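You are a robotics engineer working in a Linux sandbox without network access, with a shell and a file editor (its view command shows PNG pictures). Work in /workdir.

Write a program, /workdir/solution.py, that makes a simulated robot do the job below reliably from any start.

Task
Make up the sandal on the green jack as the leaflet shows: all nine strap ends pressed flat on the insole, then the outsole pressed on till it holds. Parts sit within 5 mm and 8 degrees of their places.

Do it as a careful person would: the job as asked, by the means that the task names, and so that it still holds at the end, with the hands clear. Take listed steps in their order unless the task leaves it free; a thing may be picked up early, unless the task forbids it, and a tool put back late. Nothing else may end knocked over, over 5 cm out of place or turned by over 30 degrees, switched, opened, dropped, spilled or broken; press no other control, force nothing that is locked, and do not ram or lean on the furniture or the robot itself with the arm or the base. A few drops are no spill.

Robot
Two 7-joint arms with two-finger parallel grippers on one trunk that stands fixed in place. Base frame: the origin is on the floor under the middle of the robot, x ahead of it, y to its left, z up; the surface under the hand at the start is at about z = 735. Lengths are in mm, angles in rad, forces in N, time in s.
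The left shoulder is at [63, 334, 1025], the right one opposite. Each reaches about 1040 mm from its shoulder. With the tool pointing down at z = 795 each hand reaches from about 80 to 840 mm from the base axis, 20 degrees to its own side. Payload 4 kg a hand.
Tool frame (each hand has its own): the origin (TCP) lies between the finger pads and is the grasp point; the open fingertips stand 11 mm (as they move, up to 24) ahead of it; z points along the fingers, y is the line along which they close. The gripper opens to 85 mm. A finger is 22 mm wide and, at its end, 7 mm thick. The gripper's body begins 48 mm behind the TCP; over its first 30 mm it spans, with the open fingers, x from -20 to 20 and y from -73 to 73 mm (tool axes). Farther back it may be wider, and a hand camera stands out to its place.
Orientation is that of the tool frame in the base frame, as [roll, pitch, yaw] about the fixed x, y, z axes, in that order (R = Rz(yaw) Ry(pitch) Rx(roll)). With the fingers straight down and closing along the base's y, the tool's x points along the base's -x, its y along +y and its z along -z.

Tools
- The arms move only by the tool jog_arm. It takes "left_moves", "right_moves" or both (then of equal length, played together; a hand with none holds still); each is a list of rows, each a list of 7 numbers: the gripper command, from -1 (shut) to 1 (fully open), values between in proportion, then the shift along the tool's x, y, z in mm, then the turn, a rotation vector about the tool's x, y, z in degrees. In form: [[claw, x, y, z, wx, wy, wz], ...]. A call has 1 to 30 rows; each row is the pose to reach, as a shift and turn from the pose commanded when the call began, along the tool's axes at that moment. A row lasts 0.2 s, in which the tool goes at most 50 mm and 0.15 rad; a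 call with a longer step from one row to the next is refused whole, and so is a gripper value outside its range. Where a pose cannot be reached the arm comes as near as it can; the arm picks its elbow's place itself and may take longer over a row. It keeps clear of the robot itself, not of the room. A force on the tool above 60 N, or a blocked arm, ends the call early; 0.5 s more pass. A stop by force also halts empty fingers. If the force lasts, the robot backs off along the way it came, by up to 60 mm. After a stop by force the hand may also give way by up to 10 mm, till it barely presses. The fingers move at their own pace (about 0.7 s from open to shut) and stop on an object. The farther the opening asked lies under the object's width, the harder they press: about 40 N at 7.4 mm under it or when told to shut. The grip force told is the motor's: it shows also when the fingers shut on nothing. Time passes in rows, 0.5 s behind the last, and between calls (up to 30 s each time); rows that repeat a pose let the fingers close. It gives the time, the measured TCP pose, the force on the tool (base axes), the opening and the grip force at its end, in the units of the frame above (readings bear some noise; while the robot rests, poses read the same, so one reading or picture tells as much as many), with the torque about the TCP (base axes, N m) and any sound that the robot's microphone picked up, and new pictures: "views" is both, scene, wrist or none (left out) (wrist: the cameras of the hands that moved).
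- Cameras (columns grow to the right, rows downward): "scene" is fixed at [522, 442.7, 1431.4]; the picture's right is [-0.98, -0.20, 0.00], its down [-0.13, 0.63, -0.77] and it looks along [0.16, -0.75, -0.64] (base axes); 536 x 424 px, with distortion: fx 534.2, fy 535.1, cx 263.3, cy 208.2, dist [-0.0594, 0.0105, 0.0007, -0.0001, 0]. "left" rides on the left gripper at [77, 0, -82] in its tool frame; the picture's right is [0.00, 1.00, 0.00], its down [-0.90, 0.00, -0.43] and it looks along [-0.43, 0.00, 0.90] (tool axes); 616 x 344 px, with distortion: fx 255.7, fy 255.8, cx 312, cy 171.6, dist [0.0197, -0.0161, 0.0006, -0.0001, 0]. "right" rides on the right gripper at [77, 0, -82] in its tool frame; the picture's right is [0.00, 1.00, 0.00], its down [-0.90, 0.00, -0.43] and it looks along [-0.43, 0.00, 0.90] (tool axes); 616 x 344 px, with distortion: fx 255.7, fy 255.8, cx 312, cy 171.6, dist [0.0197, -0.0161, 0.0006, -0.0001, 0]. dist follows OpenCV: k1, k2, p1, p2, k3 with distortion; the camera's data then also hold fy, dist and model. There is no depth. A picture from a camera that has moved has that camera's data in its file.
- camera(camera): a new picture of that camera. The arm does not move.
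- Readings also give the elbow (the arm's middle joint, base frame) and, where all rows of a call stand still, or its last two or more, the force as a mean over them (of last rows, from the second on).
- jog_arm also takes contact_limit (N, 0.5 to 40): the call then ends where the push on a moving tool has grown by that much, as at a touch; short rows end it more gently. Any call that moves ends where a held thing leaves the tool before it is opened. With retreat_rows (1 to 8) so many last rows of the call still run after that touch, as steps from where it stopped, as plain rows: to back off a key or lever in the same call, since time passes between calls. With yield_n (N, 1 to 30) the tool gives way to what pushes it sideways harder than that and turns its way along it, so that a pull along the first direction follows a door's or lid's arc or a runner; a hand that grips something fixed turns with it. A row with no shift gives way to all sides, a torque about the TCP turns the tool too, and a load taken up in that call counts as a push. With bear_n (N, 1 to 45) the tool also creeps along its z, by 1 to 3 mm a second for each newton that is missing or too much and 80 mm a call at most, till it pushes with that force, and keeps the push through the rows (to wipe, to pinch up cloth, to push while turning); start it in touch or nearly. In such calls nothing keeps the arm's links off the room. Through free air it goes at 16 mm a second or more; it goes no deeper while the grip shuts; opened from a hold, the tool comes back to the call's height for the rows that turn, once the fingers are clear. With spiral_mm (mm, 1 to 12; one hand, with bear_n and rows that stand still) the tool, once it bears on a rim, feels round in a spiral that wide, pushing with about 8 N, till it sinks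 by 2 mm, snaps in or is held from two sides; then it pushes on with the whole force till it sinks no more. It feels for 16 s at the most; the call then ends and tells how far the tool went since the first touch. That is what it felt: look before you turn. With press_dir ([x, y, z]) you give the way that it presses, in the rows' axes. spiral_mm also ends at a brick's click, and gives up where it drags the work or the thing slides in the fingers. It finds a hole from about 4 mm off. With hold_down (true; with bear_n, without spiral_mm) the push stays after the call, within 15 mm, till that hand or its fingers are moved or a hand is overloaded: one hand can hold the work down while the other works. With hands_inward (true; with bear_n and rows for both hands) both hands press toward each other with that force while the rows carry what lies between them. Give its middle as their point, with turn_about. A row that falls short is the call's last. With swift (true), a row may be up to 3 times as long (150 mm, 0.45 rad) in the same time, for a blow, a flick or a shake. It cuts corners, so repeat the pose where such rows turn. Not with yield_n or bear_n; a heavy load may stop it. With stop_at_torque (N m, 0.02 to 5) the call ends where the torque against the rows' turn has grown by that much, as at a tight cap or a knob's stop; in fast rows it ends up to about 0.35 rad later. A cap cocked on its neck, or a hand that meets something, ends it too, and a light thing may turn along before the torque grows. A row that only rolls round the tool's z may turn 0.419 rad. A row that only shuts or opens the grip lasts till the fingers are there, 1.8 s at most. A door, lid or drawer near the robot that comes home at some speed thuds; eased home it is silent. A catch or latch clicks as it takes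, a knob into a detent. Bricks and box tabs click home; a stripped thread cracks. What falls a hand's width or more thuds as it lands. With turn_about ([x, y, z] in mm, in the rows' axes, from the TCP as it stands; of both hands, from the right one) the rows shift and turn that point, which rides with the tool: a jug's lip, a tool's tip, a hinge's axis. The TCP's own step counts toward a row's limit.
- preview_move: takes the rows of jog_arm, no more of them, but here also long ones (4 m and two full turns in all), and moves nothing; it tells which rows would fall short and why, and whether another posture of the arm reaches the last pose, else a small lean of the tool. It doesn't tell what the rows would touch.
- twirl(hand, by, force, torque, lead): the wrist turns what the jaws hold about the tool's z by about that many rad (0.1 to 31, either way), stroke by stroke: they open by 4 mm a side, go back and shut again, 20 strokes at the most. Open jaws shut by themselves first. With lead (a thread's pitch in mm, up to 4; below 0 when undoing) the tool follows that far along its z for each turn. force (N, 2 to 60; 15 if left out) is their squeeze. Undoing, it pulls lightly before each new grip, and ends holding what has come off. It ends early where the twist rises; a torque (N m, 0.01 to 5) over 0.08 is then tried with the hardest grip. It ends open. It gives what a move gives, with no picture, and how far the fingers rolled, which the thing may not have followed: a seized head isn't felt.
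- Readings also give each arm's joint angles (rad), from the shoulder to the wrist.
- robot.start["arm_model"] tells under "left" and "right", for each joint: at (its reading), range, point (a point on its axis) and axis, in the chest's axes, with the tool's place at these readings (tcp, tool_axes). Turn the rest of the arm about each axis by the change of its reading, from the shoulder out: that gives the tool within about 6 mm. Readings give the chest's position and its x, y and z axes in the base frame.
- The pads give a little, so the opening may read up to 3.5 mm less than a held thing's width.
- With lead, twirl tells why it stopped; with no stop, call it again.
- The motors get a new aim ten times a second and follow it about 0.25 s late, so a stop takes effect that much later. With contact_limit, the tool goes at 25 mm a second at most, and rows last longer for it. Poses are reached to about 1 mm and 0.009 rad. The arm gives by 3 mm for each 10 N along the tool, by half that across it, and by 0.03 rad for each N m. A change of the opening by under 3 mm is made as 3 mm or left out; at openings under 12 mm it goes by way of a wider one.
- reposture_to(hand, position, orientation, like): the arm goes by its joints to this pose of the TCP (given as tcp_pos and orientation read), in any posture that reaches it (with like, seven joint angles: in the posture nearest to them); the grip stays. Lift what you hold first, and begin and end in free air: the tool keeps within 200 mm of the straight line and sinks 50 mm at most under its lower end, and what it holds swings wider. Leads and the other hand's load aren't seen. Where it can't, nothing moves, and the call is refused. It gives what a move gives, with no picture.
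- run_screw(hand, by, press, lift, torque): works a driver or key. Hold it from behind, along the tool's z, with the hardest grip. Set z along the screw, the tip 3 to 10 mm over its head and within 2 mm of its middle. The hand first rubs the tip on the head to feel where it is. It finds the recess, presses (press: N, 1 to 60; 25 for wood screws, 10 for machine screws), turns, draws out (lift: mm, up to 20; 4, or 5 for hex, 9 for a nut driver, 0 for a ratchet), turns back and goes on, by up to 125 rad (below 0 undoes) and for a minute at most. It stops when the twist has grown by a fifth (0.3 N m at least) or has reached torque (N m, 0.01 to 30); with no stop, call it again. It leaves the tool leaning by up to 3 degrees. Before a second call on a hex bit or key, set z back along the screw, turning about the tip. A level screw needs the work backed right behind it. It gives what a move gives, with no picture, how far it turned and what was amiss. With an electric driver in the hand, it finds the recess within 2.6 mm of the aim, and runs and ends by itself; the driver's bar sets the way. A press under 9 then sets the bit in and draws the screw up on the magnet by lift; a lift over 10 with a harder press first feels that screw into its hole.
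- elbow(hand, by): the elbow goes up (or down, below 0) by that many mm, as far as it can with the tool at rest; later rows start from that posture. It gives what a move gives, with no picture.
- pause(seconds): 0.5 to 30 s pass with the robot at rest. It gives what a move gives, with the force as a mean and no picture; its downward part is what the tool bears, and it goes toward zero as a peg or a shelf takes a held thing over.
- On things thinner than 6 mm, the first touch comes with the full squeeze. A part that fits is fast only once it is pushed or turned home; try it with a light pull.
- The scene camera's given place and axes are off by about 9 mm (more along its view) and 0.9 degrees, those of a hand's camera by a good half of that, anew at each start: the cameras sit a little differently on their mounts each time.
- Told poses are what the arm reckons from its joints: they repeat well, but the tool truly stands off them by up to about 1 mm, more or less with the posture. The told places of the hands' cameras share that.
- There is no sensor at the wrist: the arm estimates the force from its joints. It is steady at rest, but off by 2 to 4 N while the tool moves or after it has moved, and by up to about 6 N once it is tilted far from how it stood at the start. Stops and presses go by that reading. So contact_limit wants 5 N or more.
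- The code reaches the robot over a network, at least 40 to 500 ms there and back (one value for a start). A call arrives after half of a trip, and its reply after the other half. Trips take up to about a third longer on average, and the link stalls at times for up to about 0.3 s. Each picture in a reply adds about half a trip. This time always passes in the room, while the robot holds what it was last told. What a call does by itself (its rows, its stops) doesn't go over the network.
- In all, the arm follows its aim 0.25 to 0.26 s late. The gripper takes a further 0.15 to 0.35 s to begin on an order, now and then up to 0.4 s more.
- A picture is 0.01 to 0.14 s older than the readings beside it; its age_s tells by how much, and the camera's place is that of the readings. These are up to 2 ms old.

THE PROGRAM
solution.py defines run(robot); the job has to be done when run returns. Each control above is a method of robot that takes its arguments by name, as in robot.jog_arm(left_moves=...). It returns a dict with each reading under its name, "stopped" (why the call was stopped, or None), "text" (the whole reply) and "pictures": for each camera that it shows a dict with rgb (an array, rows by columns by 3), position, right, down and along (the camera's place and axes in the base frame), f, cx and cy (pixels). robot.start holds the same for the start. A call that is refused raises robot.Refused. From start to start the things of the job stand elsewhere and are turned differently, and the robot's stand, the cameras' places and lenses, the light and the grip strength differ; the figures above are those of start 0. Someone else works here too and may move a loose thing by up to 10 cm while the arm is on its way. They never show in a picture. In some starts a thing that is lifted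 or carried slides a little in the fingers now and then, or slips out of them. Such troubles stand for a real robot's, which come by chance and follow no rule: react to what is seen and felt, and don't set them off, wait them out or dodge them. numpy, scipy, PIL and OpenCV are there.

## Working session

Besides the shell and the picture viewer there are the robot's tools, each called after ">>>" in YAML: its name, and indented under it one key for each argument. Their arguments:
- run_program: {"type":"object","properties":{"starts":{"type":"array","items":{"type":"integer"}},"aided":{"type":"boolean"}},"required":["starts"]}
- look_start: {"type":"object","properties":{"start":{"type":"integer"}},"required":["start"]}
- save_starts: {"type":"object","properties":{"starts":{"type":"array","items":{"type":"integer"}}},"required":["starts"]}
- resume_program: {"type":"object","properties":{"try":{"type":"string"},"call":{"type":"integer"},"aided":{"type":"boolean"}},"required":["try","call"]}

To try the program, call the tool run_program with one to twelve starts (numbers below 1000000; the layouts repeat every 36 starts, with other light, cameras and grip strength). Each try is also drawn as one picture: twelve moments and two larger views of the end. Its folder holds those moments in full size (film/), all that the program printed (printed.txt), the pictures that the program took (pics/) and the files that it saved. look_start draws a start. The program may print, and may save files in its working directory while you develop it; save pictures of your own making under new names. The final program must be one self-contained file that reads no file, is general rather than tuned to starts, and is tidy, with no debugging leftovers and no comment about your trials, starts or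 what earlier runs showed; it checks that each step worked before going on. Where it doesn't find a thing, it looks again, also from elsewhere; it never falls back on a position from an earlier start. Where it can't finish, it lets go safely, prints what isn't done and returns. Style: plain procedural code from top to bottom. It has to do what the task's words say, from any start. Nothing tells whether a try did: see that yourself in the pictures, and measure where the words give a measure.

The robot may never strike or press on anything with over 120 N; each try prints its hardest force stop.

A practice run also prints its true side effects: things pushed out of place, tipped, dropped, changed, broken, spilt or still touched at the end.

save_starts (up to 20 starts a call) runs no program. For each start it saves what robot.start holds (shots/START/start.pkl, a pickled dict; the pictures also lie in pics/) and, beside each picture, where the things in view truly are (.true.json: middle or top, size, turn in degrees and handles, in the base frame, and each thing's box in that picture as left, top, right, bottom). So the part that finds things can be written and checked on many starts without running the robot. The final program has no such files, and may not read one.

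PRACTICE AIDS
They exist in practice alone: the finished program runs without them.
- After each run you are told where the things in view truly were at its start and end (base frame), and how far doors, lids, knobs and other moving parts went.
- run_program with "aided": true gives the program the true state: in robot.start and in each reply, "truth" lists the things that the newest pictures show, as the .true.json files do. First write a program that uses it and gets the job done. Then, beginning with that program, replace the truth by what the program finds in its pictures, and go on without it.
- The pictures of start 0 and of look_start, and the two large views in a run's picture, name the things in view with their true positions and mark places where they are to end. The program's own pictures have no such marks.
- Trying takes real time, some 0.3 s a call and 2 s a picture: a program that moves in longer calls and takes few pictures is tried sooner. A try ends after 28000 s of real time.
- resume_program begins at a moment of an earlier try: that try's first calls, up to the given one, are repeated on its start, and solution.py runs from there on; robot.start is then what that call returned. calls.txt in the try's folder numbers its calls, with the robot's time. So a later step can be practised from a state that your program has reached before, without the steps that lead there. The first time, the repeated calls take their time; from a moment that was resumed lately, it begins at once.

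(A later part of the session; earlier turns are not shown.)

```bash
cd /workdir && cat p/a_head.py p/b_shapes.py p/c_see.py
```

```text
"""Lasts a sandal on the jack: upper, last, insole, nine strap ends, outsole.

Parts are found by matching edge models in the hand cameras' pictures. Poses are 4 x 4
matrices in mm, angles are in degrees. A part's own frame lies at its middle, with x
toward the toe and z toward the sole.
"""
from itertools import product

import cv2
import numpy as np
from numpy.linalg import inv, norm
from scipy.interpolate import CubicSpline, PchipInterpolator
from scipy.ndimage import distance_transform_edt
from scipy.spatial.transform import Rotation

TABLE = 735.0
HANDS = ("left", "right")
world = {}  # the robot, its last reading, and what has been seen so far


# ---------------------------------------------------------------------------- geometry

def frame(position=(0, 0, 0), angles=(0, 0, 0)):
    pose = np.eye(4)
    pose[:3, :3] = Rotation.from_euler("xyz", angles, degrees=True).as_matrix()
    pose[:3, 3] = position
    return pose


def twist(shift, turn):
    pose = frame(shift)
    pose[:3, :3] = Rotation.from_rotvec(turn, degrees=True).as_matrix()
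    return pose


def turn_of(pose):
    return Rotation.from_matrix(pose[..., :3, :3]).as_rotvec(degrees=True)


def pointing_down(position, yaw):
    return frame(position, (0, 180, yaw))


def raised(pose, height):
    return frame((0, 0, height)) @ pose


def apart(a, b):
    """Distance and angle between two poses."""
    return norm(a[:3, 3] - b[:3, 3]), norm(turn_of(inv(a) @ b))


def carry(pose, points):
    """Moves points; a direction in columns 3 to 5 is turned with them."""
    points = np.asarray(points, float)
    moved = points[..., :3] @ pose[:3, :3].T + pose[:3, 3]
    if points.shape[-1] == 3:
        return moved
    return np.concatenate([moved, points[..., 3:] @ pose[:3, :3].T], -1)


def unit(v):
    return v / (norm(v, axis=-1, keepdims=True) + 1e-9)


# ------------------------------------------------------------------------------ shapes
# A shape has edges (point and tangent), a skin (mesh lines with normals, for the outlines of
# round parts), a voxel grid of its material with the distances to it, some points of its
# hull, and spots that show its colour. A sole's underside has edges and a colour of its own.

ROOM = 15  # distances are told up to this
NO_SKIN = np.zeros((0, 2, 6))

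JACK_BOXES = [
    (-88.4, 88.4, -43.7, 43.7, 0, 14), (-71.8, 16.3, -28.5, 28.5, 14, 49.8),
    (-44.4, -2.9, -29, -23.2, 49.8, 56.7), (-44.4, -2.9, 23.2, 29, 49.8, 56.7),
    (-68.5, -61, -17.8, 17.8, 49.8, 56.7), (41.3, 54.7, -11.6, 11.6, 14, 73.1),
    (30.3, 41.9, -42.7, -36.3, 14, 105.4), (30.3, 41.9, 36.3, 42.7, 14, 105.4)]
JACK_BOLT = [80.2, 35.9, 17.7, 5.0]
HAND_BOXES = [(-20, 20, -42, 42, -98, -48), (-12, 12, -70, 70, -90, -55), (-56, -20, -15, 15, -118, -79),
              (38, 102, -16, 16, -120, -76), (38, 86, -48, 48, -170, -140)]
FINGER_LINES = [
    [(-10.5, 42.6, -22), (-10.5, 42.6, 4)], [(-6, 42.5, 11.5), (6, 42.5, 11.5)],
    [(11, 44.2, -24), (11, 44.2, 8)], [(11, 49.3, -24), (11, 49.3, -8)], [(11, 43.5, 8.6), (11, 48, 8.6)]]
PAD_TINT = (1.045, 1.0, 0.92)  # of the finger pads over a wooden top

# An outline is its heel x, its toe x, and values of y round it from the toe on.
SOLE = [-71.3, 71.7, 7.2, 14.9, 20.7, 24.7, 27.3, 29.0, 29.3, 26.2, 20.6, 18.2, 20.2, 21.4, 19.9, 16.9, 12.6, 6.8,
        -0.3, -7.5, -13.2, -17.4, -20.5, -22.5, -23.2, -23.6, -25.8, -28.9, -29.6, -26.0, -19.9, -13.4, -7.1, -0.5]
LAST_LEVELS = [-31.5, -14, 0, 12, 24, 31.5]
LAST_CONE = [
    [-56.4, 3.8, -1.4, 6.4, 9.8, 11.6, 11.7, 11.3, 9.7, 5.6, -1.5, -8.3, -11.5, -12.8, -12.9, -12.6, -11.9, -8.9],
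    [-63.7, 13.5, -0.1, 11.4, 16.2, 18.2, 18.8, 17.9, 14.5, 9.2, -0.4, -10.5, -16.4, -19.2, -20.0, -20.6, -18.3, -12.1],
    [-69.2, 36.6, 0.9, 14.5, 20.9, 22.5, 21.9, 22.3, 19.3, 12.4, -0.2, -13.3, -20.5, -24.0, -25.0, -25.2, -21.8, -13.6],
    [-72.2, 65.7, 6.8, 19.9, 26.0, 26.9, 17.7, 17.6, 19.9, 12.3, -0.6, -13.1, -20.9, -22.9, -26.0, -29.3, -21.9, -7.8]]
LAST_INSETS = [-0.5, 2.2]
INSOLE_RIM = [0.3, 12.0]
OUTSOLE_LEVELS = [-7, -6.9, -3, 0, 3, 5.5, 6.9, 7]
OUTSOLE_INSETS = [10, 5, -1, -3.5, -3.9, -2.9, -1, 5]
FILLER = [(-63.5, -16.5), (-36, -16.5), (-36, -7.7), (42, -7.7), (42, 6.5), (-36, 6.5), (-36, 15), (-63.5, 15)]

CUP_LEVELS = [-33.9, -22.4, -11.0]
CUP_RINGS = [
    [[5.2, 1.3], [1.6, 10.5], [-10.3, 17.1], [-26.9, 18.6], [-44.0, 16.3], [-56.2, 11.2],
     [-60.1, 1.6], [-56.4, -7.6], [-44.4, -13.5], [-27.4, -14.4], [-10.3, -13.5], [1.6, -7.7]],
    [[14.8, 1.6], [9.6, 13.8], [-5.9, 21.7], [-26.5, 23.2], [-46.7, 20.1], [-60.9, 12.2],
     [-66.2, 1.1], [-61.0, -9.5], [-46.5, -17.2], [-26.6, -21.4], [-5.9, -19.0], [9.6, -11.0]],
    [[18.3, 1.2], [12.9, 17.5], [-3.8, 27.0], [-26.5, 26.4], [-48.3, 26.0], [-65.6, 15.8],
     [-70.5, 1.8], [-66.3, -12.2], [-50.4, -22.6], [-26.6, -26.0], [-2.6, -23.9], [12.6, -14.5]]]
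VAMP_RIM = [[-1.7, -27.3], [20.5, -30.2], [40.6, -26.1], [55.1, -18.1], [70.5, -2.9], [72.4, 10.2],
            [69.3, 22.7], [51.0, 32.3], [31.2, 34.6], [17.4, 33.5], [-2.6, 25.4]]
VAMP_REAR = [[3.0, -26.0, 3.8], [12.0, -20.5, 0.8], [25.0, -10.6, -2.9], [28.3, 2.0, -0.4],
             [24.9, 13.3, -1.9], [12.0, 23.1, -0.4], [2.2, 26.3, 4.1]]
VAMP_KEEL = [[45.3, 3.7, 1.3], [62.5, 8.5, 5.6]]
VAMP_TOP, FOLD_Z = 17.0, 34.5
# Straps in the leaflet's order: x and y of the fold, outward heading, width, end's length, foot z.
STRAPS = [(10.1, 33.9, 90, 12.3, 14.3, 14.5), (33, 34, 87, 12.3, 14.3, 14.5), (56.9, 30, 71, 12.3, 14.3, 14.5),
          (72.7, 9.7, 0, 12.3, 14.3, 14.5), (60, -13.6, -50, 12.3, 14.3, 14.5), (40, -26.5, -65, 12.3, 14.3, 14.5),
          (17.2, -30.6, -90, 12.3, 14.3, 14.5), (-26.2, -25.3, -90, 14.4, 17.7, -13), (-26.1, 28, 90, 14.4, 17.7, -13)]


def line(a, b, spacing=3.0):
    a, b = np.array(a, float), np.array(b, float)
    n = max(1, round(norm(b - a) / spacing))
    return np.c_[a + np.outer((np.arange(n) + 0.5) / n, b - a), np.tile(unit(b - a), (n, 1))]


def curve(points, closed=True):
    along = np.roll(points, -1, 0) - np.roll(points, 1, 0) if closed else np.gradient(points, axis=0)
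    return np.c_[points, unit(along)]


def spline(knots, n, closed=False):
    knots = np.array(knots, float)
    if closed:
        loop = np.concatenate([knots, knots[:1]])
        return CubicSpline(np.arange(len(loop)), loop, bc_type="periodic")(np.arange(n) * len(knots) / n)
    return CubicSpline(np.arange(len(knots)), knots)(np.linspace(0, len(knots) - 1, n))


def circle(x, y, z, radius, n):
    a = np.arange(n) * 2 * np.pi / n
    return curve(np.c_[x + radius * np.cos(a), y + radius * np.sin(a), np.full(n, z)])


def outline(numbers, z, n):
    heel, toe = numbers[:2]
    x = (heel + toe) / 2 + (toe - heel) / 2 * np.cos(np.arange(n) * 2 * np.pi / n)
    return np.c_[x, spline(numbers[2:], n, True), np.full(n, z)]


def inset(points, by, closed=True):
    return points + by * np.cross((0, 0, 1), curve(points, closed)[:, 3:])


def skin_of(net):
    normals = unit(np.cross(np.gradient(net, axis=1), np.gradient(net, axis=0)))
    return np.concatenate([net, normals], -1)


def mesh_lines(net):
    """Pairs of neighbouring points of a net, with their normals."""
    skin = skin_of(net)
    return np.concatenate([np.stack(pair, 2).reshape(-1, 2, 6)
                           for pair in ((skin[1:], skin[:-1]), (skin[::2, 1:], skin[::2, :-1]))])


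def loft_fill(net):
    """Material inside a stack of outlines."""
    net = np.array([inset(ring, 0.8) for ring in net[1:-1]])
    across = np.roll(net[:, ::-1], 1, 1)
    return np.concatenate([net + (across - net) * u for u in np.linspace(0, 0.5, 40)]).reshape(-1, 3)


def box_edges(x0, x1, y0, y1, z0, z1):
    corners = [(x0, y0), (x1, y0), (x1, y1), (x0, y1), (x0, y0)]
    edges = [line((*a, z), (*b, z), 5) for a, b in zip(corners, corners[1:]) for z in (z0, z1)]
    return np.vstack(edges + [line((*a, z0), (*a, z1), 6) for a in corners[:4]])


def box_fill(*box):
    steps = [np.arange(low + 0.7, high - 0.5, 0.9) for low, high in zip(box[::2], box[1::2])]
    return np.stack(np.meshgrid(*steps), -1).reshape(-1, 3)


def box_hull(box, spacing):
    steps = [np.linspace(low, high, 2 + int((high - low) / spacing)) for low, high in zip(box[::2], box[1::2])]
    points = np.stack(np.meshgrid(*steps), -1).reshape(-1, 3)
    return points[((points == box[::2]) | (points == box[1::2])).any(1)]


def make_shape(edges, fill, skin, colour, spots, underside=None):
    corner = fill.min(0) - ROOM
    cells = np.round(fill - corner).astype(int)
    grid = np.zeros(cells.max(0) + ROOM + 1, bool)
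    grid[tuple(cells.T)] = True
    distance = distance_transform_edt(~grid).astype(np.float32)
    hull = np.argwhere(distance == 1) + corner
    return dict(edges=np.vstack(edges), skin=skin, grid=grid, corner=corner, distance=distance,
                hull=hull[::1 + len(hull) // 700], colour=colour, spots=spots, underside=underside or {})


def jack_shape():
    x, y, z, radius = JACK_BOLT
    bolts = [circle(a * x, b * y, z, radius, 10) for a in (-1, 1) for b in (-1, 1)]
    spots = np.array([(x, y, 50 if x < 16 else 14) for x in (-50, -40, -10, 5, 62, 70) for y in (-16, 0, 16)])
    return make_shape([box_edges(*box) for box in JACK_BOXES] + bolts,
                      np.vstack([box_fill(*box) for box in JACK_BOXES]), NO_SKIN, "green", spots)


def last_shape():
    def net(n, levels):
        rings = [outline(numbers, z, n) for numbers, z in zip(LAST_CONE, LAST_LEVELS)]
        rings += [inset(outline(SOLE, z, n), by) for by, z in zip(LAST_INSETS, LAST_LEVELS[4:])]
        return PchipInterpolator(LAST_LEVELS, rings)(np.linspace(LAST_LEVELS[0], LAST_LEVELS[-1], levels))

    coarse = net(120, 30)
    return make_shape([curve(coarse[-1]), curve(coarse[0])[::3]], loft_fill(net(300, 75)), mesh_lines(coarse),
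                      "wood", inset(coarse[-1], 8)[::5])


def insole_shape():
    top = outline(SOLE, 2, 90)
    return make_shape([curve(inset(top, by)) for by in INSOLE_RIM],
                      loft_fill([outline(SOLE, z, 300) for z in range(-2, 3)]), NO_SKIN, "yellow", inset(top, 6.5)[::3],
                      dict(edges=curve(outline(SOLE, -2, 150)), colour="wood"))


def outsole_shape(squeeze=1.0):
    def net(n, levels):
        rings = [inset(outline(SOLE, z, n), np.interp(z, OUTSOLE_LEVELS, OUTSOLE_INSETS)) for z in levels]
        return np.array(rings) * (1, squeeze, 1)

    rim = curve(inset(outline(SOLE, -4, 120), -3.7) * (1, squeeze, 1))
    filler = [line((*a, -7), (*b, -7), 4) for a, b in zip(FILLER, np.roll(FILLER, 1, 0))]
    return make_shape([np.zeros((0, 6))], loft_fill(net(300, np.linspace(-7, 7, 17))),
                      mesh_lines(net(120, OUTSOLE_LEVELS)), "white", net(30, [7])[0],
                      dict(edges=np.vstack([rim, *filler]), skin=NO_SKIN))


def strap_axes(strap):
    """Fold point, outward direction and crosswise direction of a strap."""
    x, y, heading = strap[:3]
    out = np.array([np.cos(np.radians(heading)), np.sin(np.radians(heading)), 0])
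    return np.array([x, y, FOLD_Z]), out, np.cross((0, 0, 1), out)


def strap_end(strap, flat):
    """From the fold to the tip of a strap's end, lying flat or standing open."""
    return strap[4] * (-strap_axes(strap)[1] if flat else 0.574 * strap_axes(strap)[1] + (0, 0, 0.819))


def end_edges(strap, flat):
    hinge, _, across = strap_axes(strap)
    tip, half = hinge + strap_end(strap, flat), across * strap[3] / 2
    corners = [hinge - half, tip - 0.7 * half, tip + 0.7 * half, hinge + half]
    return np.vstack([line(a, b, 2.5) for a, b in zip(corners, corners[1:])])


def upper_shape(folded=()):
    def cup(n, levels):
        return spline([np.c_[spline(ring, n, True), np.full(n, z)] for ring, z in zip(CUP_RINGS, CUP_LEVELS)], levels)

    def vamp(n, m):
        sides = spline(rim, 2 * n - 1)
        right, left = sides[:n, None], sides[::-1][:n, None]
        keel = spline([rear[4], *VAMP_KEEL, rim[5]], n)[:, None]
        u, middle = np.linspace(0, np.pi, m)[:, None], (right + left) / 2
        net = middle + (right - left) / 2 * np.cos(u) + (keel - middle) * np.sin(u) ** 0.8
        return (net + (spline(rear, m) - net[0]) * np.linspace(1, 0, n)[:, None, None] ** 3)[:-1]

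    rim = np.c_[VAMP_RIM, np.full(len(VAMP_RIM), VAMP_TOP)]
    rear = np.vstack([rim[0], VAMP_REAR, rim[-1]])
    low, high = cup(72, 2)
    edges = [curve(high), curve(inset(high, 1.6)), curve(low)[::2], curve(inset(low, 1.6))[::2],
             curve(spline(rim, 60), False), curve(inset(spline(rim, 60), 1.9, False), False),
             curve(spline(rear, 30), False)]
    walls = np.vstack([*skin_of(cup(400, 50)), *skin_of(vamp(130, 200)[:, ::-1])])
    fill, spots = [walls[:, :3] - depth * walls[:, 3:] for depth in (0.7, 1.4)], []
    u, v = [a.reshape(-1, 1) for a in np.meshgrid(np.linspace(0, 1, 70), np.linspace(-0.9, 0.9, 22))]
    for strap in STRAPS:
        hinge, out, across = strap_axes(strap)
        half, foot = across * strap[3] / 2, np.array([*hinge[:2], strap[5]])
        end = strap_end(strap, strap in folded)
        edges += [line(p - half, p + half, 4) for p in (foot, hinge)] + [end_edges(strap, strap in folded)]
        edges += [line(foot + side, hinge + side, 3.5) for side in (-half, half)]
        for thick, up in ((-0.4 * out, 0), (0.4 * out, 1.0 * (strap in folded))):
            fill += [foot + (hinge - foot) * u + v * half + thick,
                     hinge + end * u + v * half * (1 - 0.3 * u) + thick + (0, 0, up)]
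        spots += [(foot + hinge) / 2, (foot + 4 * hinge) / 5]
    skin = np.vstack([mesh_lines(cup(60, 10)), mesh_lines(vamp(20, 24)[:, ::-1])])
    return make_shape(edges, np.vstack(fill), skin, "pale", np.array(spots))


# ------------------------------------------------------------------------------ seeing

def camera_pose(picture):
    pose = frame(picture["position"])
    axes = np.c_[picture["right"], picture["down"], picture["along"]]
    pose[:3, :3] = Rotation.from_matrix(axes).as_matrix()
    return pose


def make_view(hand, picture, gap):
    lens = np.array([[picture["f"], 0, picture["cx"]], [0, picture.get("fy", picture["f"]), picture["cy"]], [0, 0, 1]])
    size = picture["rgb"].shape[1::-1]
    maps = cv2.initUndistortRectifyMap(lens, np.array(picture.get("dist", np.zeros(5))), None, lens, size, cv2.CV_32FC1)
    tone = cv2.GaussianBlur(12 * np.sqrt(picture["rgb"].astype(np.float32) + 4), (0, 0), 0.6)
    tone = cv2.remap(tone, *maps, cv2.INTER_CUBIC, borderMode=cv2.BORDER_REPLICATE)
    told = camera_pose(picture)
    return dict(hand=hand, lens=lens, tone=tone, told=told, tool=told @ inv(world["mount"][hand]), gap=gap)


def eye_of(view):
    return view["told"] @ world["mount_error"][view["hand"]]


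def project(view, points):
    """Pixels of points in the base frame, and the points in the camera's frame."""
    local = carry(inv(eye_of(view)), points)
    depth = np.maximum(local[..., 2:], 1.0)
    return local[..., :2] / depth * view["lens"][[0, 1], [0, 1]] + view["lens"][:2, 2], local
< truncated lines 323-353 >
...s = np.asarray(pixels, np.float32)
    if pixels.ndim == 2:
        return sample(image, pixels[None], method)[0] if len(pixels) else image[0, :0]
    return cv2.remap(image, pixels, None, method, borderMode=cv2.BORDER_CONSTANT)


def in_sight(points, eye, things):
    """Which points the eye sees past the things, given as (shape, pose)."""
    seen, toward = np.ones(len(points), bool), unit(eye - points)
    steps = np.r_[np.arange(2.6, 90, 1.1), np.arange(90, 150, 2.0)].astype(np.float32)[:, None]
    for shape, pose in things:
        rays = carry(inv(pose), np.c_[points, toward][seen]).astype(np.float32)
        starts = rays[:, None, :3] + (0.5 - shape["corner"]).astype(np.float32)
        cells = (starts + rays[:, None, 3:] * steps).astype(np.int32)
        index = np.ravel_multi_index(tuple(np.moveaxis(cells, -1, 0)), shape["grid"].shape, mode="clip")
        seen[seen] = ~shape["grid"].ravel()[index].any(1)
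    return seen


def side_seen(shape, pose, eye):
    return dict(shape, **shape["underside"]) if carry(inv(pose), eye)[2] < 0 else shape


def edges_seen(shape, pose, eye, others=()):
    """The shape's edges and outline as an eye sees them, in the shape's own frame."""
    shape = side_seen(shape, pose, eye)
    skin, local = shape["skin"], carry(inv(pose), eye)
    facing = (skin[..., 3:] * (local - skin[..., :3])).sum(2)
    turning = facing[:, 0] * facing[:, 1] < 0
    share = abs(facing[turning, ::-1]) / abs(facing[turning]).sum(1, keepdims=True)
    rim = (skin[turning] * share[..., None]).sum(1)
    edges = np.vstack([shape["edges"], np.c_[rim[:, :3], unit(np.cross(rim[:, 3:], local - rim[:, :3]))]])
    return edges[in_sight(carry(pose, edges[:, :3]), eye, [(shape, pose), *others])]


def edge_field(tone, blur):
    """Edge strength and direction; the angle is doubled, so both senses count alike."""
    dx, dy = [cv2.Sobel(tone, cv2.CV_32F, *order, scale=1 / 8) for order in ((1, 0), (0, 1))]
    field = np.dstack([(dx * dx - dy * dy).sum(2), 2 * (dx * dy).sum(2)])
    field /= (dx * dx + dy * dy).sum(2)[..., None] + 12
    return cv2.GaussianBlur(field, (0, 0), blur)


def edge_pixels(view, edges, masked=True):
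    """Which edges show in the view, with their pixels and normals there."""
    pixels, local = project(view, edges[:, :3])
    along = project(view, edges[:, :3] + edges[:, 3:])[0] - pixels
    shown = (local[:, 2] > 30) & (norm(along, axis=1) * local[:, 2] > 0.25 * view["lens"][0, 0])
    free = open_pixels(view) if masked else np.ones(view["tone"].shape[:2], np.uint8)
    shown &= sample(free, pixels, cv2.INTER_NEAREST) > 0
    return shown, pixels[shown], unit(along[shown, ::-1] * (1, -1))


def doubled(normals):
    return np.c_[normals[:, 0] ** 2 - normals[:, 1] ** 2, 2 * normals[:, 0] * normals[:, 1]]


def best_shift(view, pixels, normals, reach):
    """The shift of at most reach pixels that lays the edges best on the picture's."""
    steps = np.arange(-reach, reach + 0.1, 1.5)
    shifts = np.stack(np.meshgrid(steps, steps), -1).reshape(-1, 2)
    if "field" not in view:
        view["field"] = edge_field(view["tone"], 1.3)
    score = (sample(view["field"], pixels + shifts[:, None]) * doubled(normals)).sum((1, 2))
    return shifts[(score * (1 - 0.1 * norm(shifts, axis=1) / reach)).argmax()]


def nearest_edges(view, pixels, normals, reach):
    """For each pixel the offset along its normal to an edge of the picture, and a weight."""
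    steps = np.arange(-reach - 1, reach + 1.01, 0.5)
    lines = pixels[:, None] + normals[:, None] * steps[:, None]
    sideways = normals[:, None, ::-1] * (1, -1)
    profile = sum(sample(view["tone"], lines + k * sideways, cv2.INTER_CUBIC) for k in (-1.2, 0, 1.2)) / 3
    slope = norm(profile[:, 2:] - profile[:, :-2], axis=2)
    before, here, after, steps = slope[:, :-2], slope[:, 1:-1], slope[:, 2:], steps[2:-2]
    score = np.where((here >= before) & (here > after), np.minimum(here, 25), 0) * np.exp(-(steps / reach) ** 2)
    best = np.arange(len(pixels)), score.argmax(1)
    bend = np.minimum(before[best] - 2 * here[best] + after[best], -1e-6)
    weight = np.clip((here[best] - 1.5) / 8, 0, 1) * (score[best] > 0)
    return np.where(weight > 0, steps[best[1]] + 0.25 * (before[best] - after[best]) / bend, 0), weight


def edge_equations(view, edges, reach, shift=0, masked=True):
    """Offsets (pixels) from edges in the base frame to the picture's, their weights, and
    how each offset answers to a move of its point, in the base frame."""
    shown, pixels, normals = edge_pixels(view, edges, masked)
    if len(pixels) < 8:
        return np.zeros(len(edges), bool), np.zeros(0), np.zeros(0), np.zeros((0, 3))
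    start = best_shift(view, pixels, normals, shift) if shift else np.zeros(2)
    offset, weight = nearest_edges(view, pixels + start, normals, reach)
    weight /= 1 + (offset / max(0.5, reach / 3)) ** 2
    local = project(view, edges[shown, :3])[1]
    pull = normals * view["lens"][[0, 1], [0, 1]] / local[:, 2:]
    pull = np.c_[pull, -(pull * local[:, :2]).sum(1) / local[:, 2]]
    return shown, offset + normals @ start, weight, pull @ eye_of(view)[:3, :3].T


def twist_rows(points, pull, pose):
    """How the offsets answer to a small shift and turn of the points, along the axes of pose."""
    return np.c_[pull @ pose[:3, :3], np.radians(np.cross(points - pose[:3, 3], pull)) @ pose[:3, :3]]


def white_balance(views):
    """The gains that take a camera's colour cast out, judged by the hand's grey finger pads."""
    pads = list(product(range(-5, 9, 2), (-42.6, 42.6), range(-20, 1, 2)))
    tones = np.vstack([sample(view["tone"], project(view, carry(view["tool"], pads))[0]) for view in views])
    cast = np.log(np.median(tones, 0) / PAD_TINT)
    cast -= cast.mean()
    cast -= np.clip(cast, -0.02, 0.02)
    return np.exp(cast.max() - cast)


def colour_share(view, colour, pixels):
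    """How well pixels suit a colour, from 0 to 1, whatever the light's strength."""
    tone = np.clip(sample(view["tone"], pixels) * world["gains"][view["hand"]], 20, 193)
    red, green, blue = np.moveaxis(2 * np.log(tone), -1, 0)
    warm, lemon = red - green, green - blue
    fits = {"green": np.minimum(0.02 - warm, lemon + 0.15) / 0.08,
            "yellow": np.minimum(lemon - 0.55, 0.6 - warm) / 0.15,
            "white": np.minimum(0.52 - abs(red - blue), 0.22 - abs(warm)) / 0.12,
            "pale": np.minimum(0.85 - abs(red - blue), warm + 0.08) / 0.15,
            "wood": np.minimum(lemon - 0.15, 0.55 - warm) / 0.1}
    return np.clip(fits[colour], 0, 1)


def colours_at(view, colour, points):
    """How well the points that show in the view suit the colour."""
    pixels = project(view, points)[0]
    return colour_share(view, colour, pixels)[sample(open_pixels(view), pixels, cv2.INTER_NEAREST) > 0]


def edge_hits(view, edges):
    """How well the picture bears out each of the edges that show in it, from 0 to 1."""
    _, pixels, normals = edge_pixels(view, edges)
    if len(pixels) < 4:
        return np.zeros(0)
    if "sharp" not in view:
        view["sharp"] = edge_field(view["tone"], 0.6)
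    offset, weight = nearest_edges(view, pixels, normals, 2)
    aligned = (unit(sample(view["sharp"], pixels)) * doubled(normals)).sum(1)
    return np.minimum(3 * weight, 1) * np.exp(-(offset / 1.2) ** 2) * np.clip(aligned, 0, 1)


def agreement(shape, poses, views, others=()):
    """How well the pictures bear out the shape, each at its own pose, from 0 to 1."""
    hits, colours = [], []
    for pose, view in zip(poses, views):
        eye, spots = eye_of(view)[:3, 3], carry(pose, shape["spots"])
        hits.append(edge_hits(view, carry(pose, edges_seen(shape, pose, eye, others))))
        colours.append(colours_at(view, side_seen(shape, pose, eye)["colour"], spots[in_sight(spots, eye, others)]))
    hits, colours = np.hstack(hits), np.hstack(colours)
    tint = min(1.0, 0.2 + 1.6 * colours.mean()) if len(colours) else 1.0
    return hits.sum() / (len(hits) + 20) * tint


FREE = (20, 20, 20, 20, 20, 20)
LEVEL = (20, 20, 0.01, 0.005, 0.005, 20)
COARSE = (6, 6, 4, 4, 3, 3, 2, 2, 1.5)
FINE = (3, 3, 2, 2, 1.5, 1.5)


def refine(shape, pose, views, slack, reaches, others=(), shift=0):
    """Moves the pose till the shape's edges lie on the pictures' edges; returns the agreement
    and the pose. slack tells how far it may go along and about its own axes. Each view has
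    a little play, as the arm stands slightly off its told pose."""
    stiffness = np.diag(1 / np.square([*slack, *[0.4] * 3 * len(views)]))
    gone = np.zeros(len(stiffness))
    plays = 6 + np.arange(3 * len(views)).reshape(-1, 3)
    for k, reach in enumerate(reaches):
        if k % 3 == 0:
            seen = [edges_seen(shape, pose, eye_of(view)[:3, 3], others) for view in views]
        left, right = stiffness.copy(), -stiffness @ gone
        for view, edges, play in zip(views, seen, plays):
            edges, own = carry(frame(gone[play]) @ pose, edges), np.r_[:6, play]
            shown, offset, weight, pull = edge_equations(view, edges, reach, shift if k == 0 else 0)
            rows = np.c_[twist_rows(edges[shown, :3], pull, pose), pull]
            left[np.ix_(own, own)] += rows.T * weight @ rows
            right[own] += rows.T * weight @ offset
        step = np.linalg.solve(left, right)
        gone += step
        pose = pose @ twist(step[:3], step[3:6])
    return agreement(shape, [frame(gone[play]) @ pose for play in plays], views, others), pose


def hunt(shape, views, lies, middle, reach, cell, count):
    """Likely poses of the shape within reach (x, y) of middle, at any yaw, in any of the
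    lies (poses without x, y and yaw). The pictures are laid onto a stack of level planes,
    where the edges that all views agree on add up."""
    half = np.ceil(np.divide(reach, cell)).astype(int)
    rim, layer = int(100 / cell), 2 * cell
    xs, ys = [middle[k] + cell * np.arange(-half[k] - rim, half[k] + rim + 1) for k in (0, 1)]
    ground = np.stack(np.meshgrid(xs, ys), -1)
    templates = []
    for lie in lies:
        edges = carry(lie, edges_seen(shape, lie, lie[:3, 3] + (0, 0, 400)))
        edges = edges[abs(edges[:, 5]) < 0.75]
        templates.append(edges[::1 + len(edges) // 220])
    heights = np.concatenate([edges[:, 2] for edges in templates])
    bins = np.arange(8) * np.pi / 4
    planes = np.zeros((round(np.ptp(heights) / layer) + 1, 8, len(ys), len(xs)), np.int8)
    for k in np.unique(np.round((heights - heights.min()) / layer).astype(int)):
        points = np.dstack([ground, np.full(ground.shape[:2], heights.min() + k * layer)])
        total, votes = 0, 0.7
        for view in views:
            pixels, local = project(view, points)
            free = cv2.erode(sample(open_pixels(view), pixels, cv2.INTER_NEAREST), np.ones((3, 3), np.uint8))
            weight = free * unit(local)[..., 2].astype(np.float32)
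            total = total + edge_field(sample(view["tone"], pixels), 0.5) * weight[..., None]
            votes = votes + weight
        total = total / votes[..., None]
        total = total - cv2.GaussianBlur(total, (0, 0), 2)
        planes[k] = np.moveaxis(total @ [np.cos(bins), np.sin(bins)] * 100, -1, 0)
    windows = np.lib.stride_tricks.sliding_window_view(planes, (2 * half[1] + 1, 2 * half[0] + 1), (2, 3))
    found = []
    for lie, template in zip(lies, templates):
        level = np.round((template[:, 2] - heights.min()) / layer).astype(int)
        for yaw in np.arange(0, 360, 2 * cell):
            turn = frame(angles=(0, 0, yaw))
            edges = carry(turn, template)
            direction = np.round(np.arctan2(edges[:, 3], -edges[:, 4]) * 8 / np.pi).astype(int) % 8
            column, row = (np.round(edges[:, :2] / cell).astype(int) + rim).T
            score = windows[level, direction, row, column].sum(0, dtype=np.int16) / (len(edges) + 20)
            for _ in range(3):
                row, column = np.unravel_index(score.argmax(), score.shape)
                found.append((score[row, column], xs[column + rim], ys[row + rim], turn @ lie))
                score[max(0, row - 8):row + 9, max(0, column - 8):column + 9] = -1
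    poses = []
    for _, x, y, pose in sorted(found, key=lambda hit: -hit[0])[:1500]:
        pose = frame((x, y, 0)) @ pose
        if not any(norm(pose[:3, 3] - known[:3, 3]) < 10 and apart(pose, known)[1] < 20 for known in poses):
            poses.append(pose)
        if len(poses) == count:
            break
    return poses


def finger_edges(view):
    """Edges of the hand's wide open fingers in the base frame."""
    lines = [line(*np.multiply(ends, (1, side, 1)), 1.5) for ends, side in product(FINGER_LINES, (-1, 1))]
    return carry(view["tool"], np.vstack(lines))


def blend(views):
    """Views of one hand laid over each other, so that only its own fingers stay sharp."""
    first = {key: views[0][key] for key in ("hand", "lens", "told", "tool", "gap")}
    return dict(first, tone=np.mean([view["tone"] for view in views], 0))


def calibrate_roughly(hand, views):
    """Takes the camera's shift on its mount and its colour cast from how the hand's own fingers look."""
    world["mount_error"][hand] = np.eye(4)
    view = blend(views)
    edges = finger_edges(view)
    shown, _, normals = edge_pixels(view, edges, masked=False)
    shifts = np.array(list(product(range(-15, 16), range(-15, 16), range(-32, 33, 2))))
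    pixels = project(view, edges[shown, :3] - (shifts @ eye_of(view)[:3, :3].T)[:, None])[0]
    scores = (sample(edge_field(view["tone"], 1.3), pixels) * doubled(normals)).sum((1, 2))
    world["mount_error"][hand] = frame(shifts[scores.argmax()])
    world["gains"][hand] = white_balance(views)


def calibrate(hand, jack, views, blended):
    """Fits the jack's pose and the way the hand's camera sits on its mount, from views of
    the jack and from the fingers in a blend of views."""
    shape, gone = world["shapes"]["jack"], np.zeros(12)
    gone[6:9] = world["mount_error"][hand][:3, 3]
    for reach, shift in [(4, 20), (4, 14), (4, 8), (4, 0), (3, 0), (3, 0), (2, 0), (2, 0), (1.5, 0), (1.5, 0)]:
        stiffness = np.diag(1 / np.square([*LEVEL, 4, 4, 8, *[0.02 if shift > 10 else 0.3] * 3]))
        left, right = stiffness.copy(), -stiffness @ gone
        sets = [(view, carry(jack, edges_seen(shape, jack, eye_of(view)[:3, 3])), True) for view in views]
        sets += [(blended, finger_edges(blended), False)] * 3
        for view, edges, on_jack in sets:
            shown, offset, weight, pull = edge_equations(view, edges, reach, shift * on_jack, on_jack)
            points = edges[shown, :3]
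            rows = np.c_[twist_rows(points, pull, jack) * on_jack, -twist_rows(points, pull, eye_of(view))]
            left += rows.T * weight @ rows
            right += rows.T * weight @ offset
        step = np.linalg.solve(left, right)
        gone += step
        jack = jack @ twist(step[:3], step[3:6])
        world["mount_error"][hand] = twist(gone[6:9], gone[9:])
    return jack
```

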